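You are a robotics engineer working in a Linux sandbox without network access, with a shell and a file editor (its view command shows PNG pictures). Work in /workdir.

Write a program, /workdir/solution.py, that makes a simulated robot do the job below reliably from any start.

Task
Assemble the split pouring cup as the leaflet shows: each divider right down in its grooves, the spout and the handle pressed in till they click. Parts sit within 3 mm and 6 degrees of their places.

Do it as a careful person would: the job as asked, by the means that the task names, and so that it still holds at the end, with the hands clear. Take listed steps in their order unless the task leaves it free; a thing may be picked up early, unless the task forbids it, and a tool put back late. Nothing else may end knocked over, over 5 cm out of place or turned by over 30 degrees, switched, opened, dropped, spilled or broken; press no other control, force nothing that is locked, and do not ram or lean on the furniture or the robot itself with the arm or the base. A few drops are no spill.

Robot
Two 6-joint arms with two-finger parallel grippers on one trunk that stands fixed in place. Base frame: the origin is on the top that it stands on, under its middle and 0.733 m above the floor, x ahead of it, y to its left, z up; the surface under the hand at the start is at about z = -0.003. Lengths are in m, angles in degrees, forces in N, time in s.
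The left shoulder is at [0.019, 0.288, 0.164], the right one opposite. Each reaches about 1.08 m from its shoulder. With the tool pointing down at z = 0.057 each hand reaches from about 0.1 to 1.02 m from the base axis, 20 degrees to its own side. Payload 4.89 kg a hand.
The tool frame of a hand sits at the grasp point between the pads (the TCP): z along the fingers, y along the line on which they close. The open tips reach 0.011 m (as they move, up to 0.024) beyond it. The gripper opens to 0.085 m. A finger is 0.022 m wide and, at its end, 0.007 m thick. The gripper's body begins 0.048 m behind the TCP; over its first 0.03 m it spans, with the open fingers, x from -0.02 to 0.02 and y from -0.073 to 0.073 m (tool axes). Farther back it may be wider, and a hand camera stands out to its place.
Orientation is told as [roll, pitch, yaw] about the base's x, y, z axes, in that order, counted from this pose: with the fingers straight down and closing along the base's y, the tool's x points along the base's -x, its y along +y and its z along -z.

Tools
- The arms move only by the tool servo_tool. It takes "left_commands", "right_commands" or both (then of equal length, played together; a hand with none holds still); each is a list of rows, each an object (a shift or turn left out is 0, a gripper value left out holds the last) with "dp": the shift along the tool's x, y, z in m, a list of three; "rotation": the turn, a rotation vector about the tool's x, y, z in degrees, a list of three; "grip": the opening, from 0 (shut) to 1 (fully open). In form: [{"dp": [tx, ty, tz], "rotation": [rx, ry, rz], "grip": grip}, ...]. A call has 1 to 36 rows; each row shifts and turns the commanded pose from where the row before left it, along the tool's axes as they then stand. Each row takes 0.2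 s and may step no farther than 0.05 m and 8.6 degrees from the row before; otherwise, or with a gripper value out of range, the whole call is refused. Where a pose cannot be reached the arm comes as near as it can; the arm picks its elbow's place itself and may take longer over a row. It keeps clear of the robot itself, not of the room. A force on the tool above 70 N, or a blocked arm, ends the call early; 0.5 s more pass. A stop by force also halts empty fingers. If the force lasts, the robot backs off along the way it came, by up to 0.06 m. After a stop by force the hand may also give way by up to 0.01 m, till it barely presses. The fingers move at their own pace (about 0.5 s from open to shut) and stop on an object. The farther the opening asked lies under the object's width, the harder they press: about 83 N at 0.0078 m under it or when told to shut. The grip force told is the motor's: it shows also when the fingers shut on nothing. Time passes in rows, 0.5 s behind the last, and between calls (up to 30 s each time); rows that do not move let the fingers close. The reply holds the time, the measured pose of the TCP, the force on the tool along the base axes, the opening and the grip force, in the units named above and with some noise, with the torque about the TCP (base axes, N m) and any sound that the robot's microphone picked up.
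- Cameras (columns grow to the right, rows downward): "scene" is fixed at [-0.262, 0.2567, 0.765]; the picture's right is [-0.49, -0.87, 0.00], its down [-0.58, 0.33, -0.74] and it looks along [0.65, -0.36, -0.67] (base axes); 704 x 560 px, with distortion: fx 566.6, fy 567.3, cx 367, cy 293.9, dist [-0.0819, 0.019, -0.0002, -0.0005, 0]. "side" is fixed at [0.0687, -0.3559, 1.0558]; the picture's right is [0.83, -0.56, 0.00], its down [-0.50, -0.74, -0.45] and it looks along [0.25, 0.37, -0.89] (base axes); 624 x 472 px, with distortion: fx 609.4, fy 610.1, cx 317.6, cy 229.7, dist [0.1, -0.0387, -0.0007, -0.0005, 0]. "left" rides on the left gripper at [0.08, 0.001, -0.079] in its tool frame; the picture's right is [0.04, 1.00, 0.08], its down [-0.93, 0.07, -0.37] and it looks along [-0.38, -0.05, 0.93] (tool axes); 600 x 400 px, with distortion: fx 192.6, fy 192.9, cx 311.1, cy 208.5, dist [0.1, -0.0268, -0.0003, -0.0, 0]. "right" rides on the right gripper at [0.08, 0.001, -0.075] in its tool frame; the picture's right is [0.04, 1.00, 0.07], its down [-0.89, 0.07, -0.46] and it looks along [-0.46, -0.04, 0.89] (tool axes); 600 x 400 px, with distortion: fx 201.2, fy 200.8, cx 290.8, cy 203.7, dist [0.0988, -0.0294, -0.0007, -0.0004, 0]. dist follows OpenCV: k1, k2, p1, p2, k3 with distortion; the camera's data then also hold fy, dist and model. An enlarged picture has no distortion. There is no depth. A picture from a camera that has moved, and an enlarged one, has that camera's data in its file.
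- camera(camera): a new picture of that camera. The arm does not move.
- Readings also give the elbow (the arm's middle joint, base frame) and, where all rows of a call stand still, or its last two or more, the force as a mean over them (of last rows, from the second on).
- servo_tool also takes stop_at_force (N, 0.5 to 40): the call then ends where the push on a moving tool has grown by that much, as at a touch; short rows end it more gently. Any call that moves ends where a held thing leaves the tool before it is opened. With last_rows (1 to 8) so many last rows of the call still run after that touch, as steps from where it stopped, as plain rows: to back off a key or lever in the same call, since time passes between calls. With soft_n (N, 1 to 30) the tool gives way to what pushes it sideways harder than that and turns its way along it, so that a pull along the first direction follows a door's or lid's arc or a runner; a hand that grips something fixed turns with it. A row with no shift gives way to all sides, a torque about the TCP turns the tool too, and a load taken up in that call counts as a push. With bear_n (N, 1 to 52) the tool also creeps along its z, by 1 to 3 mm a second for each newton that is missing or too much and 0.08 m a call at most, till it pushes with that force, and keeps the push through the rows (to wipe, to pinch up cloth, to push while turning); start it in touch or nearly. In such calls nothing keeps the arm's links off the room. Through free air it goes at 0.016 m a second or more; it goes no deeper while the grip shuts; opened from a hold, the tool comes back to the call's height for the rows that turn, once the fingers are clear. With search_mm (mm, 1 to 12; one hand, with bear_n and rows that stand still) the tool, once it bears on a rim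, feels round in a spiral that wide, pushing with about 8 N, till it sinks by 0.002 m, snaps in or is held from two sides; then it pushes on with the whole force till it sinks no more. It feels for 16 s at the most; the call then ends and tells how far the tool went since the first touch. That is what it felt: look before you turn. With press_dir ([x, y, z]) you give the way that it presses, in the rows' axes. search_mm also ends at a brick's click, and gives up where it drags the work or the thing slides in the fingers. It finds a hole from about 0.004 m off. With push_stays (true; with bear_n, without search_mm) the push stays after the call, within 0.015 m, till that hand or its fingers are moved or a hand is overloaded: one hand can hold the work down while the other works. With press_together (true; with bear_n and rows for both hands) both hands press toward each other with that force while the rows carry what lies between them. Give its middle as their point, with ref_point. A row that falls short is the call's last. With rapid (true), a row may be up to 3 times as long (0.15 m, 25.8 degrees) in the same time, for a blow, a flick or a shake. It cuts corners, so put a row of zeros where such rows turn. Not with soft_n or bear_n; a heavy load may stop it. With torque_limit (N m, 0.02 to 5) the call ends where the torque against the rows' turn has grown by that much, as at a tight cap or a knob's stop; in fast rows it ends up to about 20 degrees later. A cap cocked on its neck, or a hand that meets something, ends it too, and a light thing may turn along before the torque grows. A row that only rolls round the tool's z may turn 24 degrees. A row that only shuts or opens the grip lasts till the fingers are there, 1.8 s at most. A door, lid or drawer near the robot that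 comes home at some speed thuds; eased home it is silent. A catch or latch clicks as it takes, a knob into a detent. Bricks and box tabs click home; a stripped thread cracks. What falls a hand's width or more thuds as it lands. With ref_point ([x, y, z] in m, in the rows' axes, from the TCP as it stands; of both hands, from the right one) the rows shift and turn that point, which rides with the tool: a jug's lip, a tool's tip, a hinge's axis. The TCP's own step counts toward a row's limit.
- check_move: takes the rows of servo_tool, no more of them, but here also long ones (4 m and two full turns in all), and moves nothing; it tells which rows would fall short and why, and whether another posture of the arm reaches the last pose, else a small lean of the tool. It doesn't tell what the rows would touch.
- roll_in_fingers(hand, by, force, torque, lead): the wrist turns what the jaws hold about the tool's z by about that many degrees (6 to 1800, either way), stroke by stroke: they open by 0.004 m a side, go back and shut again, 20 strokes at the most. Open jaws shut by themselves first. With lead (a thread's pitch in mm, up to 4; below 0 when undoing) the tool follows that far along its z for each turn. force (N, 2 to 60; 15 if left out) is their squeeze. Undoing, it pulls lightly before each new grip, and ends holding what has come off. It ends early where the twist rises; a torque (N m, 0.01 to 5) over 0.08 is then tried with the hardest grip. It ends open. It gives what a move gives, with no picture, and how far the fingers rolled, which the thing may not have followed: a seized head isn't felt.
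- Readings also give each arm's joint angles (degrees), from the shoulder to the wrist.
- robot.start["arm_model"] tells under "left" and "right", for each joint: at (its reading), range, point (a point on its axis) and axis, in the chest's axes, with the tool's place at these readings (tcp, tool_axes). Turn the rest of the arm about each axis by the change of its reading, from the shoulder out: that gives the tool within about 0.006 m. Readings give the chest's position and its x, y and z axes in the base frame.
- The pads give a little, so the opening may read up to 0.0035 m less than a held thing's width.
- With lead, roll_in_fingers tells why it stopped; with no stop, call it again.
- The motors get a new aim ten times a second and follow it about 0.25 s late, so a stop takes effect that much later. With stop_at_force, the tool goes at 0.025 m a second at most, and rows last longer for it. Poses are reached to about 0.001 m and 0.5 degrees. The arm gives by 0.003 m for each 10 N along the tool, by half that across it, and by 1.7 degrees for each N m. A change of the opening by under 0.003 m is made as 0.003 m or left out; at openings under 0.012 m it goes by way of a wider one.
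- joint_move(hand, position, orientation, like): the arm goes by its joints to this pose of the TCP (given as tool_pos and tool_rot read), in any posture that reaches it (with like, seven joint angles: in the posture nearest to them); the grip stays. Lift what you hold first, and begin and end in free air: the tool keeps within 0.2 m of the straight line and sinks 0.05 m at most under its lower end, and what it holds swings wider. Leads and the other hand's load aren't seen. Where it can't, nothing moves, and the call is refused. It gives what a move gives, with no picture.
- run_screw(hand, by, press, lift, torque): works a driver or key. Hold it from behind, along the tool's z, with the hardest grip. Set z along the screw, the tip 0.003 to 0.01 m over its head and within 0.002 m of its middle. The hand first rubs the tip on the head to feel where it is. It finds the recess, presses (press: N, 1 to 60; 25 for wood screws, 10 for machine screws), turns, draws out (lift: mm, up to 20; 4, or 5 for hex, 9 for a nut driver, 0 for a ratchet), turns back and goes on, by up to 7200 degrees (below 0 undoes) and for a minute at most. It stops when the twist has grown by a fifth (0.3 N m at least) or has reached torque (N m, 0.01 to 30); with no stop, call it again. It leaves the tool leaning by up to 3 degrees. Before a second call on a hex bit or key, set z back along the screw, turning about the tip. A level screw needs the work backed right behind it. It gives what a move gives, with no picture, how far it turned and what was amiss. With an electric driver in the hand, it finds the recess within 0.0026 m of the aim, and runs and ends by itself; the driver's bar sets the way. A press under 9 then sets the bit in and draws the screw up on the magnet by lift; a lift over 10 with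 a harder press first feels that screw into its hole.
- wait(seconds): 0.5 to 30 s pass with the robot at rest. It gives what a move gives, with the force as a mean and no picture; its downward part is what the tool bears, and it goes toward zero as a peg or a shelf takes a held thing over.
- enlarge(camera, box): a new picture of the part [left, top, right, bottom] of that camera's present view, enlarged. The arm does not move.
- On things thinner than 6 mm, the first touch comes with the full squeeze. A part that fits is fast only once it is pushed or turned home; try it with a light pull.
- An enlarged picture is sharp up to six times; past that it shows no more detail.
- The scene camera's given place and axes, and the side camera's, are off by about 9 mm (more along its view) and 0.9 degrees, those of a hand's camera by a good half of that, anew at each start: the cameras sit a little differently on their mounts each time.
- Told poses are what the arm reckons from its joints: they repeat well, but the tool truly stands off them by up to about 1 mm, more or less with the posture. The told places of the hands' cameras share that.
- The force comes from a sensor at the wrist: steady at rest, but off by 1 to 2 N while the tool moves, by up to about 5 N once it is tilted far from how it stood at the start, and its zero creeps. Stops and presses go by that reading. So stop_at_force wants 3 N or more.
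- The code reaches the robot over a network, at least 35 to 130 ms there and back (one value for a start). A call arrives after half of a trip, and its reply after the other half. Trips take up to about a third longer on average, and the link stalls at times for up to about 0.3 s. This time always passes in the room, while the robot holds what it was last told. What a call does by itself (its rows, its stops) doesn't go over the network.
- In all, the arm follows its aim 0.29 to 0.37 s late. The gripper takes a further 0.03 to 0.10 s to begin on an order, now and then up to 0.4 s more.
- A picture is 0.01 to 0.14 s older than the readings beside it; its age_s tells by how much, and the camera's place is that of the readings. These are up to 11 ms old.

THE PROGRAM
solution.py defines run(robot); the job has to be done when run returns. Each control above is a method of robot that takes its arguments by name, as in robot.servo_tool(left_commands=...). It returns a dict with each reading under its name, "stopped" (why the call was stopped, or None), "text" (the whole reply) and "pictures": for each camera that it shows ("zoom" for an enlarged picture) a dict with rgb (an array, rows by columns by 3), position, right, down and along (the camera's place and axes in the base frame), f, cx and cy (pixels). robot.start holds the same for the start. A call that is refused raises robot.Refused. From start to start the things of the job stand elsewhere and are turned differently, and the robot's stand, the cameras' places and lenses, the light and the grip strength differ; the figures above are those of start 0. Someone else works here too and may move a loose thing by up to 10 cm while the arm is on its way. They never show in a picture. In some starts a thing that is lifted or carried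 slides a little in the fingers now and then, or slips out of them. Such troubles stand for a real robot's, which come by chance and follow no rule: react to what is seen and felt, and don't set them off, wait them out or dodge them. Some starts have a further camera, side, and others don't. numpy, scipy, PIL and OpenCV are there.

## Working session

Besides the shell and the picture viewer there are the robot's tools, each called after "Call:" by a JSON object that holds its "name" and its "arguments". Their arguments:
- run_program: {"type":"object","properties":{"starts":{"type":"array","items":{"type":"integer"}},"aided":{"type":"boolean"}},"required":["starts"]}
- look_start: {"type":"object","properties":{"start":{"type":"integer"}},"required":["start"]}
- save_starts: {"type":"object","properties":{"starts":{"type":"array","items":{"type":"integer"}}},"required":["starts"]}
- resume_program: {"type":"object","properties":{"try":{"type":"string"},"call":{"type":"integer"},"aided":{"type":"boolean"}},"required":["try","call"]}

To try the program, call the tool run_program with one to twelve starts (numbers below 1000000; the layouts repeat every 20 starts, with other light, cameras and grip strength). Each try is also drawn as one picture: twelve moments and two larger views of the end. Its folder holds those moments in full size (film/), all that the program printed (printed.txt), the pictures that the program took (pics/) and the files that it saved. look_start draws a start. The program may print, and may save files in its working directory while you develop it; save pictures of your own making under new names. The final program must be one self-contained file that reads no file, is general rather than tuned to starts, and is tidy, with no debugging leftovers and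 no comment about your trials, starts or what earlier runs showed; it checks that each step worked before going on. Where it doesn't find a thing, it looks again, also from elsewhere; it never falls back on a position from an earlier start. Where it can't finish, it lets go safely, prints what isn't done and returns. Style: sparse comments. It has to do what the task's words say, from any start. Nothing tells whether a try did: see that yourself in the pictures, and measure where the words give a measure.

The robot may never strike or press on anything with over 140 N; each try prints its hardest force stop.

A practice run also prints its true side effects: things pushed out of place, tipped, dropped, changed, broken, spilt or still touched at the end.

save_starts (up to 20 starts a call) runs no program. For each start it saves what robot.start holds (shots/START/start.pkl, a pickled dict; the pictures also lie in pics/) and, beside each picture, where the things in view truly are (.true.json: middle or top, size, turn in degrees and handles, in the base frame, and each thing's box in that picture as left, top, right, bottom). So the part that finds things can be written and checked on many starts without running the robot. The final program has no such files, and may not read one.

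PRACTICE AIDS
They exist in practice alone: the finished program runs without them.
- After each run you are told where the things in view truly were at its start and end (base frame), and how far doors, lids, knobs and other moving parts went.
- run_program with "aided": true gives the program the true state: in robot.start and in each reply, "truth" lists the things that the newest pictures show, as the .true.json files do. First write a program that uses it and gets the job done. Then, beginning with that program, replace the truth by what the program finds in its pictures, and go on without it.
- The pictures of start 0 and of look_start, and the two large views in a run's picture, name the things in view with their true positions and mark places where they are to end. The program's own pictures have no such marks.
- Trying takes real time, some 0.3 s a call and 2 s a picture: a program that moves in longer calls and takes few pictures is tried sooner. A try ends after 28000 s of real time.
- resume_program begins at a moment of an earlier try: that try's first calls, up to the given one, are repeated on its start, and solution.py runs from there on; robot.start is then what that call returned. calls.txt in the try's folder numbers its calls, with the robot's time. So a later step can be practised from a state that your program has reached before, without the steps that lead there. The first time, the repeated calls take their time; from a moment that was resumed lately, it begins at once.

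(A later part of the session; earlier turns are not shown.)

```bash
cd /workdir && cat src/p6_job.py
```

```text
# ---------------------------------------------------------------- the bench
# The board's frame lies on the board under the cup, with x toward the leaflet.

BOARD_FRONT, BOARD_BACK, BOARD_SIDE = -190, 135, 410
ELBOW_ROOM = 80


class Bench:
    """What is known of the things on the board, and the ways to look at them."""

    def __init__(self, rig):
        self.rig, self.hands = rig, rig.hands
        self.cup, self.board, self.scale, self.yaw = None, None, 1.0, 0.0
        self.seated, self.overview, self.visited = [], [], []

    def rest(self, *hands):
        goals = {}
        for hand in hands:
            at = place(pose(hand.base, self.yaw * Z), (330, -150 * hand.side, 420))
            if norm(at - hand.pose[:3, 3]) > 10:
                goals[hand] = [tool_pose(at, self.yaw - 60 * hand.side)]
        if goals:
            self.rig.move(goals)

    def aloft(self, tool, load=np.zeros((0, 3))):
        """The tool pose at the height where it and its load (in the tool's frame) clear all that is on the board."""
        points = place(tool, np.vstack(gripper_shape(0) + gripper_shape(85) + [load]))
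        return pose((self.cup[2, 3] + 40 - points[:, 2].min()) * Z) @ tool

    def effort(self, hand, *tools):
        """What speaks against these tool poses: the leaflet and wall behind, a wall beside, the wrist's range."""
        costs = []
        for tool in tools:
            x, _, z = place(inv(self.board) @ tool, np.vstack(gripper_shape(40))).T
            elbow = hand.elbow(tool)
            if elbow is None or (x > BOARD_BACK + np.clip(0.6 * z, 10, 170)).any():
                return np.inf
            costs.append(10 * max(hand.side * elbow @ self.board[:3, 1] - ELBOW_ROOM, 0)
                         + 10 * (abs(hand.yaw_and_lean(tool)[0] + 40 * hand.side) / 100) ** 4
                         + norm((tool[:3, 3] - hand.base)[:2]) / 10)
        return max(costs)

    def spot_cup(self):
        """Looks down on the table, from one place after another, for the cup's rim."""
        self.rig.move({hand: [pose(max(345 - hand.pose[2, 3], 0) * Z) @ hand.pose] for hand in self.hands}, opening=85)
        for x, y in ((340, 170), (280, 260), (390, 200)):
            self.rig.move({hand: [hand.looking_from((x, hand.side * y, 435), 0, 15)] for hand in self.hands})
            rings = []
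            for hand in self.hands:
                middle = np.array([x, hand.side * (y - 110), BOARD_THICKNESS + CUP_HEIGHT])
                rings.append(find_ring(hand.look([middle], 200), middle, 200, 1.0))
            yield from (centre for score, centre, _ in cheapest(rings)[::-1] if score > 0.5)

    def survey_cup(self):
        """Views the cup from all sides with both hands, which also calibrates their cameras."""
        for middle in self.spot_cup():
            views, rings = [], []
            for hand in self.hands:
                self.rest(self.rig.other(hand))
                for yaw, pitch, back, rise in ((0, 22, 10, 200), (60, 0, 60, 150), (0, -22, 110, 125),
                                               (-90, 0, 80, 160), (-135, -15, 230, 200)):
                    yaw *= hand.side
                    hand.move(hand.looking_from(middle - back * toward(yaw) + rise * Z, yaw, pitch))
                    view = hand.look(middle + 70 * toward(np.arange(0, 360, 30)), 12 if views else 25)
                    ring = find_ring(view, middle, 30, 0.5)
                    if ring[0] > 0.55:
                        middle = middle if views else ring[1]
                        views.append(view)
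                        rings.append(ring)
            if all(sum(view.hand is hand for view in views) >= 4 for hand in self.hands):
                cup, self.scale, share = calibrate(self.hands, views, rings)
                log('cup', cup[:3, 3], heading(cup[:3, 0]), self.scale, share, len(views), self.hands[0].offset)
                if share > 0.55:
                    return self.take_bearings(cup, views)
        raise Trouble("the cup wasn't found")

    def take_bearings(self, cup, views):
        self.cup, self.yaw = cup, wrap(2 * heading(cup[:3, 0])) / 2
        self.board = pose(cup[:3, 3] - self.scale * CUP_HEIGHT * Z, self.yaw * Z)
        ring = place(self.board, 100 * toward(np.arange(0, 360, 3)))
        for hand in self.hands:
            colours = [view.colours(view.project(ring)) for view in views if view.hand is hand]
            hand.white = np.nanmedian(np.vstack(colours), 0)
        dev_state(self)

    def cup_pieces(self):
        return [place(self.cup, self.scale * piece) for piece in CUP_SHAPE]

    def seated_pieces(self, only=None):
        return [place(self.cup @ seat, piece) for kind, seat in self.seated if only in (None, kind)
                for piece in kind.shape]

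    def watch(self, watcher, points):
        """Two slanting views of the points and the cup."""
        yaws = [self.yaw - watcher.side * yaw for yaw in (112, 158)]
        yaws.sort(key=lambda yaw: abs(yaw - watcher.yaw_and_lean(watcher.pose)[0]))
        middle = np.maximum(points.mean(0), (-np.inf, -np.inf, self.cup[2, 3]))
        views = []
        for yaw in yaws:
            watcher.move(watcher.looking_from(middle - 240 * toward(yaw) + 195 * Z, yaw, -15), opening=85)
            views.append(watcher.look(np.vstack([points, place(self.cup, CUP_POINTS)]), 12))
        return views

    def refit_cup(self, views, pieces):
        """Takes the cup's pose anew from these views, in which the pieces hide some of it."""
        pieces = [np.maximum(piece, (-np.inf, -np.inf, self.cup[2, 3] - 5)) for piece in pieces + self.seated_pieces()]
        views = [view.hiding(pieces) for view in views]
        cup, matches = fit_cup(views, self.cup, self.scale, (2.2, 1.5, 0.8))
        log('cup moved', (inv(self.cup) @ cup)[:3, 3], turn_of(inv(self.cup) @ cup)[2], np.array([m.share(cup, self.scale) for m in matches]))
        if min(m.share(cup, self.scale) for m in matches) < 0.5:
            raise CupMoved("the cup isn't where it was")
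        self.cup = cup

    def scan(self):
        self.overview, self.visited = [], []
        for places in ((340, -70), (210, -210), (70, -340)):
            self.rig.move({hand: [hand.looking_from(place(self.board, (0, y, 385)), self.yaw, 18)]
                           for hand, y in zip(self.hands, places)}, opening=85)
            self.overview += [hand.look() for hand in self.hands]

    def sightings(self, kind):
        """(Middle, top) of what looks like a loose part of this kind, the likeliest first."""
        axes = (np.arange(BOARD_FRONT - 60, BOARD_BACK, 4), np.arange(-BOARD_SIDE - 40, BOARD_SIDE + 40, 4),
                np.arange(-BOARD_THICKNESS, 130, 4))
        grid = place(self.board, np.stack(np.meshgrid(*axes, indexing="ij"), -1))
        known = self.seated_pieces(kind) if kind.colour else self.cup_pieces() + self.seated_pieces()
        ranked = []
        for weight, middle, top in spot_parts([view.hiding(known, 1) for view in self.overview], kind, grid):
            x, y, z = place(inv(self.board), middle)
            on_board = BOARD_FRONT < x < BOARD_BACK - 15 and abs(y) < BOARD_SIDE
            in_cup = np.hypot(x, y) < RIM_IN and z > CUP_HEIGHT / 2
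            if all(norm((middle - point)[:2]) > 30 for point in self.visited):
                ranked.append((-weight * (20 if in_cup else 1 if on_board else 0.1), middle, top))
        log('lumps', kind.name, [(int(-w), *place(inv(self.board), m).round().astype(int)) for w, m, _ in cheapest(ranked)[:5]])
        return [sighting[1:] for sighting in cheapest(ranked)[:4]]

    def close_ups(self, middle, top):
        above = np.append(middle[:2], max(self.board[2, 3] + 235, top + 125))
        plans = []
        for hand, turn in itertools.product(self.hands, (0, 50, 130)):
            yaw = self.yaw - hand.side * turn
            tools = [hand.looking_from(above - 65 * toward(yaw) + aside * toward(yaw + 90 * hand.side), yaw)
                     for aside in (-95, 85)]
            plans.append((self.effort(hand, *tools) + turn / 2, hand, tools))
        for effort, hand, tools in cheapest(plans):
            if effort < 400:
                self.rest(self.rig.other(hand))
                if self.rig.can_move({hand: tools}):
                    views = []
                    for tool in tools:
                        hand.move(tool, opening=85)
                        views.append(hand.look([middle], 80))
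                    return views
        return []

    def examine(self, kind, middle, top):
        views = self.close_ups(middle, top)
        if not views:
            return None
        tune_colour(views, kind)
        views = [view.hiding(self.seated_pieces(kind), 1) for view in views]
        floor = self.board[2, 3] + STAND_HEIGHT
        frame, shares = locate_part(views, kind, standing_guesses(kind, middle), floor)
        dev_fit('find', views, kind, frame, shares, self.board)
        if shares.mean() < 0.65 or angle_between(frame[:3, 2], Z) > 8:
            floor = -np.inf
            frame, shares = locate_part(views, kind, [frame] + lying_guesses(kind, middle))
            dev_fit('find', views, kind, frame, shares, self.board)
        return Find(frame, floor, views) if shares.mean() > 0.45 else None

    def find(self, kind):
        for again in range(2):
            if again or not self.overview:
                self.scan()
            on_cup = [(place(self.cup, 15 * Z), self.cup[2, 3] + 90)] if again else []
            for middle, top in self.sightings(kind) + on_cup:
                found = self.examine(kind, middle, top)
                if found:
                    self.visited.append(middle)
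                    return found
        raise Lost(f"no {kind.name} was found")

    def obstacles(self, kind, found):
        x, y, _ = place(inv(self.board) @ found.frame, kind.middle)
        around = place(self.board, box(x + np.arange(-150, 150, 4), y + np.arange(-150, 150, 4), np.arange(8, 100, 4)))
        known = self.cup_pieces() + self.seated_pieces()
        views = [view.hiding(known) for view in self.overview + found.views]
        return np.vstack([spot_obstacles(views, placed(found.frame, kind.shape), around), filled(known, 4)])


# ---------------------------------------------------------------- the job

class Job:
    def __init__(self, robot):
        self.rig = Rig(robot)
        self.bench = Bench(self.rig)
        self.missed = []

    def seatings(self, hand, kind, held, seat):
        """(Effort, seat) for each way round that the part may go in."""
        seats = [seat, seat @ pose(turn=180 * Z)] if kind.is_divider else [seat]
        return cheapest((self.bench.effort(hand, self.bench.cup @ way @ inv(held)), way) for way in seats)

    def meetings(self, giver, kind, held, width):
        """(Effort, the part's pose, the other hand's grip) for each way to hand the part over."""
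        options = []
        for grip in kind.grips:
            giving, taking = inv(held)[:3, 2], grip.tool[:3, 2]
            angle = angle_between(giving, taking)
            fingers = place(inv(held @ grip.tool), gripper_points(round(width)))
            if not 60 < angle < 170 or clashes(fingers, grip.width, grip.opening, 2):
                continue
            up, left = -unit(giving + taking), giver.side * unit(taking - giving)
            upright = inv(from_axes(kind.middle, left, up))
            for yaw in (0, -30, 30):
                frame = self.bench.board @ pose((50, 0, 240), yaw * Z) @ upright
                effort = (self.bench.effort(giver, frame @ inv(held))
                          + self.bench.effort(self.rig.other(giver), frame @ grip.tool @ pose(-70 * Z)))
                options.append((effort + grip.cost + (angle + abs(yaw)) / 4, frame, grip))
        return cheapest(options)

    def grasps(self, kind, found, seat):
        """(Cost, hand, grip, tool pose) for the ways to take the part as it lies."""
        bench, standing = self.bench, np.isfinite(found.floor)
        obstacles = np.zeros((0, 3)) if standing else bench.obstacles(kind, found)
        ground = min(bench.board[2, 3], place(found.frame, kind.corners)[:, 2].min())
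        options = []
        for grip in kind.grips + ([] if standing else kind.spare_grips):
            tool, tips = found.frame @ grip.tool, tip_reach(grip.width) * Z
            slant = angle_between(tool[:3, 2], -Z)
            if slant < 4:
                tool = tool_pose(place(tool, tips) + tips, heading(-tool[:3, 0]))
            lowest = place(tool, np.vstack(gripper_shape(grip.width) + gripper_shape(grip.opening)))[:, 2].min()
            if slant < 65 and lowest > ground - (2 if slant < 4 else 0):
                met = clashes(place(inv(tool), obstacles), grip.width, grip.opening, 1.5)
                tried = sum(np.abs((tool - old)[:3] * (10, 10, 20, 1)).max() < 5 for old in self.missed)
                options.append((grip.cost + slant + 20 * np.sqrt(met) + 80 * tried, grip, tool))
        plans = []
        for (cost, grip, tool), hand in itertools.product(cheapest(options)[:40], self.rig.hands):
            held = inv(grip.tool)
            sequels = (self.seatings(hand, kind, held, seat) if grip in kind.grips
                       else self.meetings(hand, kind, held, grip.width))
            if sequels:
                cost += sequels[0][0] + bench.effort(hand, tool, bench.aloft(tool, place(held, kind.corners)))
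                plans.append((cost, hand, grip, tool))
        return [plan for plan in cheapest(plans) if plan[0] < 600]

    def close_on(self, hand, grip, tool, ground=-np.inf):
        """Moves in along the fingers and grips. Tips that have to go right down feel for the ground."""
        sink = tip_reach(grip.width) - tip_reach(hand.opening)
        hand.settle(tool @ pose(-18 * Z))
        if place(tool, tip_reach(grip.width) * Z)[2] < ground + 1.5:
            touched = hand.move(tool @ pose((sink + 5) * Z), step=1.2, touch=4)
            beyond = (inv(tool) @ hand.pose)[2, 3] - sink
            log('ground', touched, beyond, sink)
            if not touched or beyond < -1.8:
                raise Trouble("the finger tips didn't get down beside the part")
            hand.move(tool @ pose(beyond * Z))
        elif hand.move(tool, step=3, touch=6) and (inv(tool) @ hand.pose)[2, 3] < -2.5:
            raise Trouble("the fingers met something on their way")
        hand.grip(0 if grip.width < 50 else grip.width - 4)
        log('gripped', hand.name, hand.opening, grip.width, hand.force, hand.reading('grasp_force'))
        if abs(hand.opening - grip.width) > 1.1 + grip.width / 25:
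            raise Trouble("the grip missed")

    def pick_up(self, kind, seat):
        """Finds such a part and lifts it: (the hand, its grip)."""
        found = self.bench.find(kind)
        for cost, hand, grip, tool in self.grasps(kind, found, seat)[:12]:
            near, load = tool @ pose(-35 * Z), place(inv(tool) @ found.frame, kind.corners)
            way = [max(self.bench.aloft(near), near, key=height), near]
            self.bench.rest(self.rig.other(hand))
            log('plan', cost, hand.name, grip in kind.grips, grip.width, grip.cost, place(grip.tool, tip_reach(grip.width) * Z), grip.tool[:3, 2], hand.yaw_and_lean(tool))
            if self.rig.can_move({hand: way + [tool, self.bench.aloft(tool, load)]}):
                break
        else:
            raise Lost(f"the {kind.name} can't be gripped where it lies")
        hand.move(*way, opening=grip.opening)
        view = hand.look(place(found.frame, kind.corners), 10)
        dev_fit('pre', [view], kind, found.frame, match_part(view, kind, found.frame, 3, found.floor).share(found.frame, within=2), self.bench.board)
        if match_part(view, kind, found.frame, 3, found.floor).share(found.frame, within=2) < 0.25:
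            raise Trouble(f"the {kind.name} has moved")
        self.missed += [tool, tool @ pose(turn=180 * Z)]
        self.close_on(hand, grip, tool, place(found.frame, kind.corners)[:, 2].min() + 1)
        held = inv(hand.pose) @ found.frame
        if hand.move(pose(25 * Z) @ tool, step=5, touch=12):
            raise Trouble(f"the {kind.name} sticks")
        self.missed.clear()
        hand.holding = Hold(kind, held)
        self.lift(hand)
        return hand, grip

    def lift(self, hand):
        load = [place(hand.holding.held, hand.holding.kind.corners)] if hand.holding else []
        goal = self.bench.aloft(hand.pose, *load)
        if height(goal) > height(hand.pose) + 2:
            hand.move(goal, step=25)

    def hand_over(self, giver):
        taker, (kind, held) = self.rig.other(giver), giver.holding
        for effort, frame, grip in self.meetings(giver, kind, held, giver.opening)[:12]:
            posts = [frame @ grip.tool @ pose((0, aside, -90)) for aside in (-55, 55)]
            log('meeting', effort, giver.yaw_and_lean(frame @ inv(held)), taker.yaw_and_lean(frame @ grip.tool))
            if effort < 500 and self.rig.can_move({giver: [frame @ inv(held)], taker: posts + [frame @ grip.tool]}):
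                break
        else:
            raise Trouble("the hands can't meet")
        giver.move(frame @ inv(held), step=25)
        views = []
        for post in posts:
            taker.move(post, opening=85)
            views.append(taker.look(place(frame, kind.corners), 20))
        views.append(giver.look(place(frame, kind.corners), 15))
        frame, shares = locate_part(views, kind, [giver.pose @ held])
        dev_fit('meet', views, kind, frame, shares, giver.pose @ held)
        if shares.mean() < 0.35:
            raise Trouble(f"the {kind.name} isn't seen in the hand")
        taker.move(frame @ grip.tool @ pose(-45 * Z), step=20, opening=grip.opening)
        self.close_on(taker, grip, frame @ grip.tool)
        taker.holding, giver.holding = Hold(kind, inv(taker.pose) @ frame), None
        giver.grip(giver.opening + 12)
        giver.move(giver.pose @ pose(-60 * Z), step=12)
        giver.move(pose(80 * (Z + giver.side * self.bench.board[:3, 1])) @ giver.pose)
        self.bench.rest(giver)
        return taker

    def measure_held(self, hand):
        """The other hand views the held part together with the cup, so that its own errors cancel."""
        kind, held = hand.holding
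        for turns in ((0,), (0, -25, 25), (0, -50, -25, 25, 50)):
            views = self.bench.watch(self.rig.other(hand), place(hand.pose @ held, kind.corners))
            tips = hand.pose @ pose(18 * Z)
            guesses = [tips @ pose(turn=turn * Y) @ inv(tips) @ hand.pose @ held for turn in turns]
            frame, shares = locate_part(views, kind, guesses)
            dev_fit('held', views, kind, frame, shares, hand.pose @ held)
            log('   askew', min(angle_between(frame[:3, 1], s * hand.pose[:3, 1]) for s in (-1, 1)))
            if shares.min() > 0.45:
                hand.holding = Hold(kind, inv(hand.pose) @ frame)
                return self.bench.refit_cup(views, placed(frame, kind.shape))
        raise Trouble(f"the {kind.name} isn't seen in the hand")

    def push_home(self, hand, kind):
        """Pushes down step by step till the part clicks or stands firm."""
        start, idle = hand.pose, hand.force[2]
        for depth in np.arange(2.5, kind.depth + 20, 2.5):
            if self.rig.clicked or hand.force[2] - idle > (10 if kind.is_divider else 50):
                break
            hand.move(pose(-depth * Z) @ start, touch=30)
            log('  push', depth, (start - hand.pose)[2, 3], hand.force)
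        hand.move(hand.pose, touch=40)

    def put_in(self, hand, seat):
        bench, kind = self.bench, hand.holding.kind
        seat = self.seatings(hand, kind, hand.holding.held, seat)[0][1]

        def tool(rise):
            return bench.cup @ pose(rise * Z) @ seat @ inv(hand.holding.held)

        hand.move(bench.aloft(tool(0), place(hand.holding.held, kind.corners)))
        self.measure_held(hand)
        for _ in range(4):
            hand.move(tool(kind.depth + 24))
            hand.settle(tool(kind.depth + 9))
            self.measure_held(hand)
            hand.settle(tool(kind.depth + 4))
            hand.move(tool(-2), step=2.5 if kind.is_divider else 1.5, touch=5)
            log('down', height(hand.pose) - height(tool(0)), hand.force)
            if height(hand.pose) < height(tool(kind.depth - 6)):
                break
            hand.move(pose(10 * Z) @ hand.pose, step=5)
        else:
            raise Trouble(f"the {kind.name} doesn't go in")
        self.push_home(hand, kind)
        hand.holding = None
        hand.grip(hand.opening + 3.5)
        log('released', hand.opening, hand.force)
        hand.move(pose(5 * Z) @ hand.pose, step=3)
        hand.move(pose(20 * Z) @ hand.pose, step=5, opening=hand.opening + 4)
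        hand.move(pose(90 * Z) @ hand.pose)

    def press_from_above(self, hand, kind, seat, rise):
        tool = tool_pose(place(self.bench.cup @ seat, kind.crown) + (tip_reach(0) + rise) * Z, self.bench.yaw)
        hand.move(pose(60 * Z) @ tool, pose(10 * Z) @ tool, step=25, opening=0)
        hand.move(pose(-(rise + 2) * Z) @ tool, step=2, touch=5)
        self.push_home(hand, kind)
        hand.move(pose(100 * Z) @ hand.pose, step=25)

    def rise_in_seat(self, watcher, kind, seat):
        """How far above its end position the part stands in its seat; None if it isn't there."""
        bench = self.bench
        views = bench.watch(watcher, place(bench.cup @ seat, kind.corners))
        bench.refit_cup(views, placed(bench.cup @ seat, kind.shape))
        goal = bench.cup @ seat
        floor = bench.cup[2, 3] - 3 if kind.colour else -np.inf
        frame, shares = locate_part(views, kind, [goal], floor)
        dev_fit('seated', views, kind, frame, shares, goal)
        offset = place(inv(goal) @ frame, kind.crown) - kind.crown
        log('   crown', offset)
        if shares.mean() > 0.35 and norm(offset[:2]) < 3 and angle_between(frame[:3, 0], goal[:3, 0]) < 8:
            return offset[2]
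        return None

    def set_down(self, hand):
        """Lays what the hand holds on the free board in front of the cup."""
        bench, (kind, held) = self.bench, hand.holding
        bench.rest(self.rig.other(hand))
        load = place(held, kind.corners)
        tool = tool_pose((0, 0, 0), bench.yaw)
        tool = bench.aloft(pose(place(bench.board, -125 * X) - place(tool, load.mean(0))) @ tool, load)
        drop = place(tool, load)[:, 2].min() - bench.board[2, 3]
        hand.move(tool)
        hand.move(pose(-(drop + 8) * Z) @ tool, step=4, touch=4)
        hand.holding = None
        hand.grip(hand.opening + 20)
        self.lift(hand)

    def clear_hands(self):
        """Leaves both hands empty and out of the way."""
        for hand in self.rig.hands:
            if not hand.holding or hand.opening < 1 or hand.reading("grasp_force") < 5:
                hand.holding = None
                hand.grip(hand.opening + 6)
                hand.move(hand.pose @ pose(-30 * Z), step=10)
        for hand in sorted(self.rig.hands, key=lambda hand: bool(hand.holding)):
            self.lift(hand)
            if hand.holding:
                self.set_down(hand)
            self.bench.rest(hand)

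    def install(self, kind, seat):
        hand, pushed = None, False
        self.rig.clicked = False
        for _ in range(10):
            try:
                rise = self.rise_in_seat(self.rig.other(hand), kind, seat) if hand else None
                if rise is None:
                    hand, pushed, self.rig.clicked = None, False, False
                    hand, grip = self.pick_up(kind, seat)
                    if grip not in kind.grips:
                        hand = self.hand_over(hand)
                    dev_drop(self, hand)
                    self.put_in(hand, seat)
                elif rise > 2 or not (pushed or self.rig.clicked):
                    self.rig.clicked = False
                    self.press_from_above(hand, kind, seat, rise)
                else:
                    return self.bench.seated.append((kind, seat))
                pushed = True
            except Trouble as trouble:
                print(f"{kind.name}: {trouble}")
                log('TROUBLE', trouble)
                self.clear_hands()
                self.bench.overview = []
                if isinstance(trouble, CupMoved):
                    self.bench.survey_cup()
        raise Lost(f"the {kind.name} didn't stay in its place")


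def run(robot):
    job = Job(dev_robot(robot))
    try:
        job.bench.survey_cup()
        for kind, seat in dev_steps(leaflet_steps(job.bench.scale)):
            job.install(kind, seat)
        job.bench.rest(*job.rig.hands)
        print("The cup is assembled.")
    except (Trouble, Lost, robot.Refused) as trouble:
        print(f"Stopped: {trouble}.")
```

```bash
cd /workdir && cat src/p3_view.py src/p4_parts.py
```

```text
# ---------------------------------------------------------------- pictures

def camera_pose(picture):
    frame = pose(1000 * np.asarray(picture["position"]))
    axes = np.stack([picture["right"], picture["down"], picture["along"]], 1)
    frame[:3, :3] = Rotation.from_matrix(axes).as_matrix()
    return frame


def sample(image, pixels):
    return map_coordinates(image, [pixels[..., 1], pixels[..., 0]], order=1, cval=np.nan)


class View:
    """An enlarged picture of a hand camera."""

    def __init__(self, picture, hand):
        self.hand = hand
        self.told = camera_pose(picture)
        self.f = picture["f"]
        self.centre = np.array([picture["cx"], picture["cy"]]) - 0.5
        self.rgb = cv2.GaussianBlur(np.asarray(picture["rgb"], np.float32), (0, 0), 0.8)
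        self.size = np.array(self.rgb.shape[1::-1])
        self.grey = self.rgb.mean(2)
        self.hidden = np.zeros_like(self.grey)
        self.tints = {}

    @cached_property
    def balanced(self):
        """The colours, with the grey board at (1, 1, 1)."""
        return (self.rgb / self.hand.white).astype(np.float32)

    @cached_property
    def hsv(self):
        return cv2.split(cv2.cvtColor(self.balanced, cv2.COLOR_RGB2HSV))

    @property
    def pose(self):
        return pose(self.hand.offset) @ self.told @ self.hand.camera_error

    def project(self, points):
        local = place(inv(self.pose), points)
        return self.f * local[..., :2] / np.maximum(local[..., 2:], 5) + self.centre

    def colours(self, pixels):
        return np.stack([sample(self.rgb[..., i], pixels) for i in range(3)], -1)

    def pixel_size(self, points):
        return place(inv(self.pose), points)[..., 2] / self.f

    def hiding(self, pieces, margin=5):
        """The same view, with what these pieces may cover marked as hidden."""
        view = copy.copy(self)
        view.hidden = np.maximum(self.hidden, cover(self, pieces, margin))
        return view


def peaks(scores, steps):
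    """For each row: where it peaks, to a fraction of a step, and how high (0 if it has no peak)."""
    scores = np.nan_to_num(scores)
    rows, best = np.arange(len(scores)), scores[:, 1:-1].argmax(1) + 1
    before, top, after = (scores[rows, best + i] for i in (-1, 0, 1))
    fraction = np.clip((after - before) / np.maximum(2 * top - before - after, 1e-9) / 2, -0.5, 0.5)
    return steps[best] + fraction * (steps[1] - steps[0]), np.where(top >= np.maximum(before, after), top, 0)


class Edges:
    """Points of a model, matched with the edges that one view shows for them."""

    def __init__(self, view, points, pixels, normals, found):
        self.view, self.sought = view, len(found)
        self.points, self.pixels, self.normals = points[found], pixels[found], normals[found]

    def gaps(self, frame, scale=1.0):
        points = place(frame, scale * self.points)
        return ((self.view.project(points) - self.pixels) * self.normals).sum(1) * self.view.pixel_size(points)

    def share(self, frame, scale=1.0, within=0.6):
        """The share of the sought points that lie on an edge."""
        return (np.abs(self.gaps(frame, scale)) < within).sum() / max(self.sought, 20)


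def soften(gaps, width):
    """Residuals whose squares add up to a loss that shrugs off outliers."""
    return np.sign(gaps) * width * np.sqrt(np.log1p((gaps / width) ** 2))


def draw(image, pixel_sets):
    for pixels in pixel_sets:
        corners = np.clip(8 * pixels, -30000, 30000).astype(np.int32)
        cv2.fillConvexPoly(image, cv2.convexHull(corners), 1, shift=3)
    return image


def cover(view, pieces, margin):
    mask = draw(np.zeros(view.grey.shape, np.uint8), [view.project(piece) for piece in pieces])
    return cv2.dilate(mask, np.ones((2 * margin + 1,) * 2, np.uint8)).astype(np.float32)


# ---------------------------------------------------------------- seeing the cup

def find_ring(view, middle, reach, step):
    """The best thin bright ring of about the rim's size, level with middle: (score up to 1, centre, radius)."""
    kernel_half = int(60 / step)
    half = int(reach / step) + kernel_half
    xs, ys = np.meshgrid(*[np.arange(-half, half + 1) * step] * 2)
    pixels = view.project(middle + np.stack([xs, ys, 0 * xs], -1)).astype(np.float32)
    flat = cv2.remap(np.log(view.rgb.min(2) + 30), pixels, None, cv2.INTER_LINEAR, borderMode=cv2.BORDER_REPLICATE)
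    ridge = cv2.GaussianBlur(flat, (0, 0), 0.6 / step) - cv2.GaussianBlur(flat, (0, 0), 2.5 / step)
    ridge = np.clip(ridge / 0.04, -1, 1)
    inner = slice(half - kernel_half, half + kernel_half + 1)
    distance = np.hypot(xs, ys)[inner, inner]
    rings = []
    for radius in np.arange(41, 59, step / 2):
        kernel = (np.abs(distance - radius) < 0.9).astype(np.float32)
        _, score, _, at = cv2.minMaxLoc(cv2.matchTemplate(ridge, kernel / kernel.sum(), cv2.TM_CCORR))
        rings.append((score, middle + np.append(np.array(at) - half + kernel_half, 0) * step, radius))
    return max(rings, key=lambda ring: ring[0])


def cup_normals(view, frame, scale):
    pixels = view.project(place(frame, scale * CUP_POINTS))
    along, inward = (view.project(place(frame, scale * CUP_POINTS + 0.1 * way)) - pixels
                     for way in (np.cross(CUP_INWARD, Z), CUP_INWARD))
    normals = unit(along[:, ::-1] * (1, -1))
    return pixels, normals * np.sign((normals * inward).sum(1, keepdims=True))


def match_cup(view, frame, scale, reach):
    pixels, normals = cup_normals(view, frame, scale)
    reach = max(reach / view.pixel_size(frame[:3, 3]), 1.5)
    steps = np.arange(-reach - 1, reach + 1.01, 0.5)
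    profiles = sample(view.grey, pixels[:, None] + steps[:, None] * normals[:, None])
    offsets, strength = peaks(profiles[:, 2:] - profiles[:, :-2], steps[1:-1])
    seen = np.isfinite(profiles).all(1) & (sample(view.hidden, pixels) == 0)
    pixels = pixels + offsets[:, None] * normals
    return Edges(view, CUP_POINTS[seen], pixels[seen], normals[seen], strength[seen] > 2.5)


def find_cup_yaw(views, rings):
    """The turn at which the outlines of the two unlike sockets fit best."""
    sockets = CUP_POINTS[:, 2] < 0

    def contrast(yaw):
        total = 0
        for view, (_, centre, radius) in zip(views, rings):
            inside, outside = (sample(view.grey, view.project(place(
                pose(centre, yaw * Z), radius / (RIM_OUT + RIM_IN) * 2 * (CUP_POINTS + way * CUP_INWARD)[sockets])))
                for way in (0.9, -0.9))
            total += np.nansum(np.clip(inside - outside, -12, 12))
        return total

    return max(np.arange(-180, 180, 0.5), key=contrast)


def fit_cup(views, frame, scale, reaches):
    """Shifts and turns the upright cup onto its edges: (pose, the matched edges of each view)."""
    for reach in reaches:
        matches = [match_cup(view, frame, scale, reach) for view in views]

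        def residuals(x):
            trial = frame @ pose(x[:3], x[3] * Z)
            return np.concatenate([soften(m.gaps(trial, scale), reach / 5) for m in matches] + [0.05 * x])

        x = least_squares(residuals, np.zeros(4), max_nfev=20).x
        frame = frame @ pose(x[:3], x[3] * Z)
    return frame, matches


def calibrate(hands, views, rings):
    """Fits the cup together with the errors of both hands and their cameras: (pose, scale, share of edges met)."""
    yaw = find_cup_yaw(views, rings)
    matches = [fit_cup([view], pose(centre, yaw * Z), 2 * radius / (RIM_OUT + RIM_IN), (1.5, 0.8))[1][0]
               for view, (_, centre, radius) in zip(views, rings)]

    def unpack(x):
        for hand, error in zip(hands, (x[:6], x[6:12])):
            hand.camera_error, hand.offset = pose(error[:3], error[3:]), hand.side * x[12:15]
        return pose(x[15:18], x[18] * Z), x[19] / 100

    def residuals(x):
        frame, scale = unpack(x)
        spread = np.array([5, 5, 5, 0.5, 0.5, 0.5] * 2 + [0.5] * 3)
        return np.concatenate([soften(m.gaps(frame, scale), 0.3) for m in matches] + [x[:15] / spread])

    x = np.concatenate([np.zeros(15), np.mean([ring[1] for ring in rings], 0), [yaw, 100]])
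    x = least_squares(lambda x: np.concatenate([m.gaps(*unpack(x)) for m in matches] + [x[:15] / 5]), x).x
    for _ in range(2):
        x = least_squares(residuals, x, max_nfev=30).x
        frame, scale = unpack(x)
        matches = [match_cup(view, frame, scale, 0.8) for view in views]
    return frame, scale, np.mean([m.share(frame, scale) for m in matches])


# ---------------------------------------------------------------- seeing the parts

def ramp(values, zero, one):
    return np.clip((values - zero) / (one - zero), 0, 1)


def purity(view, colour):
    hue, _, value = view.hsv
    strong, weak = (view.balanced[..., "rgb".index(channel)] for channel in colour.channels)
    off = np.abs(wrap(hue - np.mean(colour.hues))) - np.ptp(colour.hues) / 2
    return ramp(off, 3, -3) * (strong - weak) / (value + 0.02)


def likeness(view, kind):
    """How much each pixel looks like this kind of part, from 0 to 1."""
    key = kind.name, kind.vivid
    if key not in view.tints:
        _, saturation, value = view.hsv
        if kind.colour:
            tint = ramp(purity(view, kind.colour) * np.maximum(value, 1) ** 1.5, kind.vivid - 0.14, kind.vivid)
        else:
            tint = ramp(np.log(value + 0.05), 0.15, -1) * ramp(saturation, 0.4, 0.15)
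        view.tints[key] = tint.astype(np.float32)
    return view.tints[key]


def tune_colour(views, kind):
    """Asks for as pure a colour as the part shows, which keeps wood from passing for yellow or red."""
    if kind.colour:
        shown = max(np.percentile(purity(view, kind.colour), 96) for view in views)
        kind.vivid = np.clip(0.78 * shown, *kind.colour.vivid)


def things_in(view):
    _, saturation, value = view.hsv
    return ((saturation > 0.2) | (value < 0.5)).astype(np.uint8)


def votes(views, ballots, points):
    """For each point, the sum over the views of what their ballot images hold at it."""
    return sum(np.nan_to_num(sample(ballot * (1 - view.hidden), view.project(points)))
               for view, ballot in zip(views, ballots))


def spot_parts(views, kind, grid):
    """The lumps of grid points that look like this kind from several sides: (weight, middle, top) of each."""
    ballots = []
    for view in views:
        like = likeness(view, kind)
        labels = cv2.connectedComponents(cv2.dilate((like > 0.4).astype(np.uint8), None))[1]
        room = np.isin(labels, np.concatenate([labels[0], labels[-1], labels[:, 0], labels[:, -1]]))
        bare = cv2.dilate(things_in(view), None, iterations=3) == 0
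        ballots.append(cv2.dilate(like * ~room, None) - bare)
    tally = votes(views, ballots, grid)
    labels = label(tally > 1.6)[0]
    points, weights, labels = grid[labels > 0], tally[labels > 0], labels[labels > 0]
    lumps = [labels == number for number in np.flatnonzero(np.bincount(labels) > 25)]
    return [(weights[i].sum(), np.average(points[i], 0, weights[i] ** 2), points[i, 2].max()) for i in lumps]


def spot_obstacles(views, pieces, points):
    """Those of the points at which something other than these pieces stands."""
    ballots = [(4.0 * things_in(view) - 3) * (1 - cover(view, pieces, 2)) for view in views]
    return points[votes(views, ballots, points) > 2.5]


def match_roughly(views, kind, guesses, floor):
    """The poses near the guesses whose silhouettes cover the most of the part's colour, best first."""
    worths = []
    for view in views:
        like = likeness(view, kind)
        worth = like - (1 - like) * (0.3 + 0.7 * ramp(view.hsv[1], 0.3, 0.15))
        if not kind.colour:  # a sharp outline tells a dark part from its shadow
            worth += 10 * (like - cv2.GaussianBlur(like, (0, 0), 8))
        worths.append(cv2.resize(worth * (1 - view.hidden), None, fx=1 / 3, fy=1 / 3, interpolation=cv2.INTER_AREA))
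    cuts = np.cumsum([len(piece) for piece in kind.shape])[:-1]

    def cost(x, frame):
        points, total = place(frame @ kind.nudge(x), kind.corners), 0
        points[:, 2] = np.maximum(points[:, 2], floor)
        for view, worth in zip(views, worths):
            mask = draw(np.zeros(worth.shape, np.uint8), np.split((view.project(points) - 1) / 3, cuts))
            total -= worth[mask > 0].sum()
        return total

    def improve(frame, step, tries):
        simplex = np.vstack([np.zeros(6), step * np.diag([1, 1, 1, 2, 2, 2])])
        best = minimize(cost, np.zeros(6), (frame,), "Nelder-Mead",
                        options={"initial_simplex": simplex, "maxfev": tries, "xatol": 0.3, "fatol": 5})
        return best.fun, frame @ kind.nudge(best.x)

    for step, tries, keep in ((8, 100, 8), (-5, 250, 5), (3, 200, 4)):
        guesses = [frame for _, frame in cheapest(improve(frame, step, tries) for frame in guesses)[:keep]]
    return guesses


def match_part(view, kind, frame, reach, floor):
    points, ways = [], []
    for piece in kind.shape:
        hull = piece[cv2.convexHull(view.project(place(frame, piece)).astype(np.float32), returnPoints=False)[:, 0]]
        for a, b in zip(hull, np.roll(hull, -1, 0)):
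            count = int(norm(b - a) / 1.5)
            points += [a + (b - a) * (i + 0.5) / count for i in range(count)]
            ways += [unit(b - a)] * count
    points = np.array(points)
    pixels = view.project(place(frame, points))
    normals = unit((view.project(place(frame, points + 0.1 * np.array(ways))) - pixels)[:, ::-1] * (1, -1))
    seen = sample(cover(view, placed(frame, kind.shape), 0), pixels + 2.5 * normals) < 0.5
    seen &= (sample(view.hidden, pixels) == 0) & (place(frame, points)[:, 2] > floor)
    points, pixels, normals = points[seen], pixels[seen], normals[seen]
    reach = np.clip(reach / view.pixel_size(place(frame, kind.middle)), 1.5, 60)
    steps = np.arange(-reach - 3.5, reach + 3.51, 0.5)
    line = pixels[:, None] + steps[:, None] * normals[:, None]
    colours, like = view.colours(line), sample(likeness(view, kind), line)
    change = norm(colours[:, 7:-5] - colours[:, 5:-7], axis=-1)
    offsets, strength = peaks(change * ramp(like[:, :-12] - like[:, 12:], 0, 0.3), steps[6:-6])
    return Edges(view, points, pixels + offsets[:, None] * normals, normals, strength > 1.5)


def fit_part(views, kind, frame, floor):
    """Moves the part onto its outlines above the floor: (pose, the share of them met in each view)."""
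    for reach in (4, 2.5, 1.5, 1):
        matches = [match_part(view, kind, frame, reach, floor) for view in views]

        def residuals(x):
            return np.concatenate([soften(m.gaps(frame @ kind.nudge(x)), reach / 4) for m in matches] + [0.05 * x])

        frame = frame @ kind.nudge(least_squares(residuals, np.zeros(6), max_nfev=20).x)
    return frame, np.array([m.share(frame) for m in matches])


def locate_part(views, kind, guesses, floor=-np.inf):
    starts = match_roughly(views, kind, guesses, floor) + guesses[:1]
    return max((fit_part(views, kind, frame, floor) for frame in starts), key=lambda fit: fit[1].mean())


def standing_guesses(kind, middle):
    yaws = range(0, 180, 20) if kind.is_divider else range(0, 360, 45)
    return [pose(middle, yaw * Z) @ pose(-kind.middle) for yaw in yaws]


def lying_guesses(kind, middle):
    falls = (90 * X, 45 * X, 135 * X) if kind.is_divider else (90 * X, -90 * X, 180 * X, 90 * Y, -90 * Y, 0 * Y)
    turns = [pose(turn=fall) for fall in falls]
    if kind.is_divider:
        turns += [pose(turn=lean * X) @ pose(turn=90 * Y) for lean in (-45, 45)]
    return [pose(middle, yaw * Z) @ turn @ pose(-kind.middle) for turn in turns for yaw in range(0, 360, 36)]
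```

```bash
cd /workdir && cut -c1-260 runs/012_start3/log.txt
```

```text
[29] cup [382.68 -35.5   86.4 ] -4.2 0.974 0.976 10 [-0.2  -0.21 -0.09]
[38] lumps wide divider [(15225, 0, -221, 44), (3272, -8, 157, 9), (2679, -6, -156, 10), (2167, -112, 190, 27), (2152, -10, -283, 5)]
[44] find wide divider right [1.   0.77] d [   0.2 -222.9   48.5] r [1.2 0.  0. ]
[44] plan 86.901 right True 2.339 0.0 [ 0.    0.   77.63] [ 0.  0. -1.] (-4.191130584365823, array([0., 0., 0.]))
[47] pre wide divider right 1.0 d [   0.2 -222.9   48.5] r [1.2 0.  0. ]
[50] gripped right 2.3 2.339 [-0.3  0.4  0.6] 45.1
[51]    >> 66.5 ['stopped in row 5 (right hand): the held thing left the tool; the commanded pose is now the measured one']
[51] TROUBLE stopped in row 5 (right hand): the held thing left the tool; the commanded pose is now the measured one
[66] lumps wide divider [(9594, 1, -224, 46), (333, 1, -276, -5), (219, -2, -181, 119), (123, 60, 54, 1), (103, 113, 129, 1)]
[72] find wide divider right [1.   0.78] d [   0.3 -223.5   48.4] r [2.7 0.1 0. ]
[72] plan 116.65 right True 2.339 15.0 [-1.35  0.   77.81] [-0.26  0.   -0.97] (-3.827869409352985, array([ 2.78, 15.05,  0.  ]))
[75] pre wide divider right 1.0 d [   0.3 -223.5   48.4] r [2.7 0.1 0. ]
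[80] gripped right 2.3 2.339 [ 0.6 -0.2  0.7] 44.6
[87] held wide divider left [0.95 0.98] d [-0.3  0.8 -7.3] r [ 0.   0.2 -0.2]
[87]    askew 0.353
[87] cup moved [ 0.17 -0.19 -0.3 ] 0.035 [0.95 0.94]
[93] held wide divider left [1.   0.99] d [ 0.1 -0.1 -0.3] r [ 0. -0.  0.]
[93]    askew 0.299
[93] cup moved [-0.12  0.22  0.14] 0.005 [0.89 0.92]
[95] down 0.281 [-0.3 -0.1  1.3]
[96]   push 2.5 0.1 [-0.6 -0.8  5.9]
[97]   push 5.0 0.1 [-1.8 -2.2 14. ]
[99] released 6.1 [-0.5 -0.2  0.5]
[106] cup moved [-0.75  0.05 -0.08] 0.106 [0.97 0.95]
[106] seated wide divider left [0.96 0.91] d [-0.6  0.4  0.2] r [0.1 0.2 0.2]
[106]    crown [-0.39  0.33  0.22]
[106] lumps medium divider [(12137, 0, 158, 50), (8750, 1, -290, 50), (1351, 0, 218, -3), (406, 1, -259, 101), (93, -47, -329, 4)]
[112] find medium divider left [0.97 0.98] d [ -0.2 156.3  48.1] r [ -0.2  -1.7 179.9]
[112] plan 101.813 left True 2.339 0.0 [ 0.    0.   77.63] [ 0.  0. -1.] (-4.249077230312366, array([ 0.,  0., -0.]))
[115] pre medium divider left 1.0 d [ -0.2 156.3  48.1] r [ -0.2  -1.7 179.9]
[121] gripped left 2.3 2.339 [-0.3  0.5  1.5] 44.1
[128] held medium divider right [0.93 1.  ] d [ 0.4 -0.2  0.2] r [1.1 0.  0.4]
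[128]    askew 0.339
[128] cup moved [0.27 0.19 0.45] 0.07 [0.97 0.98]
[135] held medium divider right [0.94 0.81] d [ 0.1  0.3 -6. ] r [ 0.  -0.1 -0.2]
[135]    askew 0.255
[135] cup moved [-0.13  0.06 -0.27] -0.025 [0.99 0.97]
[137] down 0.38 [-0.4  0.4  1.6]
[138]   push 2.5 0.1 [-1.   1.4  5.8]
[139]   push 5.0 0.1 [-2.1  2.4 13.4]
[141] released 6.1 [-0.7  0.4  1.2]
[148] cup moved [ 1.47 -0.34  0.36] 0.12 [0.97 0.99]
[148] seated medium divider right [0.86 0.81] d [-0.8 -0.1  0.6] r [0.3 0.1 0. ]
[148]    crown [-0.72 -0.34  0.59]
[148] lumps medium divider [(8750, 1, -290, 50), (1351, 0, 218, -3), (406, 1, -259, 101), (93, -47, -329, 4)]
[154] find medium divider right [1.   0.79] d [  -0.  -287.6   48.5] r [  0.1  -1.8 180. ]
[154] plan 84.856 right True 2.339 0.0 [ 0.    0.   77.63] [ 0.  0. -1.] (-4.218914210281326, array([0., 0., 0.]))
[157] pre medium divider right 0.9841269841269841 d [  -0.  -287.6   48.5] r [  0.1  -1.8 180. ]
[163] gripped right 2.3 2.339 [-0.2  1.3  1.3] 44.7
[165]    >> 227.7 ['stopped in row 4 (right hand): the held thing left the tool; the commanded pose is now the measured one']
[165] TROUBLE stopped in row 4 (right hand): the held thing left the tool; the commanded pose is now the measured one
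[180] lumps medium divider [(9823, 2, -291, 49), (7360, -18, 7, 93), (1755, -22, 12, 41), (81, -46, -329, 5)]
[186] find medium divider right [0.99 0.82] d [   1.  -288.2   48.3] r [  -0.1    4.  -179.9]
[186] plan 86.277 right True 2.339 0.0 [ 0.    0.   77.63] [ 0.  0. -1.] (-4.177285290609348, array([0., 0., 0.]))
[189] pre medium divider right 0.9919354838709677 d [   1.  -288.2   48.3] r [  -0.1    4.  -179.9]
[193] gripped right 2.3 2.339 [-0.1  2.6  1.1] 44.6
[200] held medium divider left [0.93 0.84] d [ 0.5  0.7 -0.3] r [ 2.4 -0.1  0.3]
[200]    askew 0.429
[200] cup moved [-0.43 -0.27 -0.73] -0.025 [0.96 0.93]
[209] held medium divider left [0.97 0.92] d [-0.4  0.3 -0. ] r [ 0.  -0.1 -0. ]
[209]    askew 0.422
[209] cup moved [0.14 0.32 0.14] 0.059 [0.86 0.97]
[214] down 0.397 [ 0.1 -0.5  1.5]
[215]   push 2.5 0.1 [-0.2 -0.7  6. ]
[216]   push 5.0 0.1 [-2.  -1.5 13.2]
[218] released 5.7 [ 0.3 -0.3  0.4]
[225] cup moved [-0.81  0.17  0.12] 0.854 [0.97 0.88]
[225] seated medium divider left [0.9 0.9] d [ 0.2 -0.1  0.4] r [0.2 0.5 0.4]
[225]    crown [ 0.58 -0.27  0.45]
[225] lumps narrow divider [(9195, 1, 222, 53), (8657, 1, -160, 49), (1628, 1, -218, 0), (122, 2, 182, 83), (62, 0, -139, 104)]
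[231] find narrow divider left [0.79 0.9 ] d [ -0.4 220.9  48.3] r [ 1.1 -0.  -0. ]
[231] plan 97.207 left True 2.339 0.0 [ 0.    0.   77.63] [ 0.  0. -1.] (-4.210097652037916, array([ 0.,  0., -0.]))
[234] pre narrow divider left 1.0 d [ -0.4 220.9  48.3] r [ 1.1 -0.  -0. ]
[240] gripped left 2.3 2.339 [-1.1  0.6  1.1] 44.4
[247] held narrow divider right [0.95 1.  ] d [ 0.2 -0.3 -6.1] r [-1.2 -0.1  0.5]
[247]    askew 0.534
[247] cup moved [-0.28  0.31  0.04] 0.073 [0.99 0.99]
[256] held narrow divider right [0.94 0.93] d [-0.3  0.2  0.5] r [-0.2  0.1  0.1]
[256]    askew 0.763
[256] cup moved [ 0.22 -0.26  0.31] 0.006 [0.99 0.98]
[261] down 0.844 [ 0.1 -0.6  0.8]
[262]   push 2.5 0.0 [-0.8 -0.2  5.1]
[263]   push 5.0 0.1 [-2.2  1.2 12.3]
[265] released 5.3 [ 0.1 -0.7 -0.1]
[272] cup moved [ 0.95  0.02 -0.24] -0.096 [0.96 0.99]
[272] seated narrow divider right [0.83 0.77] d [-0.1  0.4  0.4] r [ 1.2 -0.6 -0.7]
[272]    crown [-0.54 -0.49  0.37]
[272] lumps narrow divider [(7918, 0, -160, 50), (1598, 1, -218, 0), (118, 2, 182, 83), (50, 0, -139, 105)]
[278] find narrow divider right [0.94 0.97] d [   0.  -158.7   48.1] r [ 1.1 -0.1  0.3]
[278] plan 92.548 right True 2.339 0.0 [ 0.    0.   77.63] [ 0.  0. -1.] (-3.913824259774259, array([ 0.,  0., -0.]))
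[281] pre narrow divider right 0.8532110091743119 d [   0.  -158.7   48.1] r [ 1.1 -0.1  0.3]
[285] gripped right 2.3 2.339 [0.3 0.7 0.3] 45.2
[292] held narrow divider left [0.99 0.93] d [ 0.1  0.5 -5.6] r [-0.8  0.1  0.1]
[292]    askew 0.211
[292] cup moved [-0.22 -0.21 -0.12] -0.039 [0.98 0.88]
[298] held narrow divider left [0.95 0.94] d [ 0.2 -0.2 -0.1] r [-0.1  0.   0. ]
[298]    askew 0.247
[298] cup moved [-0.04 -0.01 -0.12] 0.041 [0.81 0.96]
[300] down 0.719 [0.1 0.  2.1]
[301]   push 2.5 0.1 [-0.9  0.1  6.4]
[302]   push 5.0 0.1 [-2.3 -0.9 14.1]
[304] released 6.1 [0.2 0.1 1.1]
[311] cup moved [0.24 0.35 0.2 ] -0.162 [0.98 0.93]
[311] seated narrow divider left [0.95 0.92] d [0.2 0.1 0.4] r [-0.1  0.4  0.4]
[311]    crown [0.49 0.24 0.41]
[311] lumps spout [(8645, -109, -188, 38)]
[317] find spout right [0.9  0.99] d [-108.5 -184.5   36.7] r [  0.5  -0.6 139.8]
[317] plan 111.087 right True 36.933 15.0 [3.5  0.   4.44] [ 0.26  0.   -0.97] (-44.369309287585, array([ 0.29, 15.51,  0.  ]))
[320] pre spout right 1.0 d [-108.5 -184.5   36.7] r [  0.5  -0.6 139.8]
[323] gripped right 36.9 36.933 [0.5 0.1 0.5] 50.4
[330] held spout left [0.95 1.  ] d [-0.   0.1  0.3] r [0.7 1.1 0.5]
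[330]    askew 0.791
[330] cup moved [-0.11 -0.13 -0.12] 0.003 [0.91 0.91]
[336] held spout left [0.97 0.85] d [ 0.5  0.1 -0.3] r [ 0.8 -0.8  0.4]
[336]    askew 1.69
[336] cup moved [0.17 0.02 0.13] 0.081 [0.83 0.92]
[339] down 19.361 [-0.1 -0.4  0.6]
[340] TROUBLE an arm fell short of its aim
[353] cup moved [-0.4  -0.13 -0.39] 0.148 [0.99 0.98]
[353] seated spout left [0. 0.] d [  92.8   10.7 -156.6] r [-136.3   94.8  -41.1]
[353]    crown [ 102.35   19.44 -168.1 ]
[362] lumps spout [(8103, -126, 1, 18)]
[368] find spout right [0.6  0.55] d [-129.     0.2   10. ] r [-47.4  -1.6 173. ]
[368] find spout right [0.78 0.79] d [-128.6   -0.2    9.9] r [-49.6   0.6 173. ]
```

```bash
cd /workdir && cat last.py; for c in 337 338 339 340 341; do python3 last.py 012_start3 $c | cut -c1-400 | grep -v -i "left_\|chest"; done; ls runs
```

```text
import sys; from rec import load
R=load(sys.argv[1]); i=int(sys.argv[2]) if len(sys.argv)>2 else -1
n,k,r=R[i]; print(n,{a:len(b) if isinstance(b,list) else b for a,b in k.items()}); print(' | '.join(l for l in r['text'].split('\n') if not any(w in l for w in('chest','torque','allow','grasp_f'))))
servo_tool {'right_commands': 2}
servo_tool {'right_commands': 2}
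servo_tool {'stop_at_force': 5, 'right_commands': 18}
servo_tool {'right_commands': 8}
002_start0
003_start0
004_start9
005_start9
006_start9
007_start18
007_start5
008_start0
008_start1
008_start12
008_start16
008_start3
008_start30
008_start35
008_start57
009_start35
009_start9
010_start0
010_start3
010_start35
010_start57
011_start9
012_start0
012_start3
012_start35
012_start57
```

```bash
cd /workdir && grep -n "lumps spout" runs/012_start35/log.txt | head -1; sed -n '/lumps spout/,$p' runs/012_start35/log.txt | cut -c1-260
```

```text
94:[254] lumps spout [(8416, -110, -201, 39)]
[254] lumps spout [(8416, -110, -201, 39)]
[255] TROUBLE an arm fell short of its aim
[270] lumps spout [(8562, -109, -201, 39)]
[272]    >> None ['left hand would fall short: row 10 (row 10: the arm would meet the other arm; short by 0.041 m and 2.0 degrees; another posture of the arm reaches the last pose)']
[277] find spout left [0.9  0.98] d [-106.8 -201.5   38.8] r [  0.3   1.3 -39.8]
[277] plan 100.841 left True 38.736 0.0 [2.04 0.   4.73] [ 0.  0. -1.] (-53.262886717586554, array([0., 0., 0.]))
[280] pre spout left 0.9666666666666667 d [-106.8 -201.5   38.8] r [  0.3   1.3 -39.8]
[286] gripped left 38.9 38.736 [0.8 0.2 0.1] 65.6
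[293] held spout right [1.   0.94] d [ 0.7 -0.2  0.2] r [ 0.9 -0.1 -0.2]
[293]    askew 0.641
[293] cup moved [0.07 0.15 0.28] -0.008 [0.95 0.96]
[300] held spout right [0.94 0.97] d [-0.3 -0.3 -0.1] r [ 0.1 -0.1 -0.1]
[300]    askew 0.746
[300] cup moved [-0.12 -0.26  0.13] -0.154 [0.85 0.78]
[302]    >> 450.7 ['heard: snap']
[302] down 0.121 [ 1.  2. -1.]
[304] released 42.3 [-0.1  0.7 -0.6]
[311] cup moved [-0.31  0.25 -0.14] 0.323 [0.94 0.95]
[311] seated spout right [0.88 0.94] d [-0.3  0.1  0.2] r [ 0.2  0.3 -0.2]
[311]    crown [-0.24  0.06  0.29]
[311] lumps handle [(2818, -122, 218, 37), (7, 128, -46, 125)]
[317] find handle left [0.81 0.85] d [-120.5  210.1   42.6] r [ -2.9   2.2 105.1]
[318] plan 140.579 right True 15.229 0.0 [10.22  0.    2.14] [ 0.  0. -1.] (91.64173595713646, array([0., 0., 0.]))
[321] pre handle right 0.8444444444444444 d [-120.5  210.1   42.6] r [ -2.9   2.2 105.1]
[327] gripped right 15.7 15.229 [0.9 0.2 1.2] 66.3
[334] held handle left [0.96 0.99] d [-0.  -0.4  0.2] r [-0.8 -0.8  1. ]
[334]    askew 1.234
[334] cup moved [ 0.04 -0.11 -0.48] 0.147 [0.87 0.93]
[341] held handle left [1. 1.] d [-0.2  0.5 -0.4] r [ 0.2  0.1 -0.7]
[341]    askew 0.651
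[341] cup moved [ 0.03 -0.24  0.21] -2.586 [0.74 0.76]
[343] down 17.589 [0.4 0.3 0.2]
[352] held handle left [0.98 1.  ] d [0.3 0.2 0. ] r [ 0.  -0.1 -0.2]
[352]    askew 0.556
[352] cup moved [0.51 0.58 0.1 ] -1.095 [0.73 0.7 ]
[354] down 19.382 [0.4 0.5 1.8]
[361] held handle left [1. 1.] d [-0.1 -0.2  0.1] r [ 0.1 -0.  -0.1]
[361]    askew 0.453
[361] cup moved [-0.02 -0.17 -0.08] 0.099 [0.67 0.72]
[365] down 18.622 [0.6 1.1 0.5]
[373] held handle left [1. 1.] d [-0.1  0.1 -0.2] r [ 0.1  0.1 -0. ]
[373]    askew 0.386
[373] cup moved [ 0.16  0.1  -0.04] 0.398 [0.73 0.72]
[375] down 18.886 [0.4 1.1 1.5]
[376] TROUBLE the handle doesn't go in
[382]    >> 569.0 ['stopped in row 15 (right hand): the held thing left the tool; the commanded pose is now the measured one']
```

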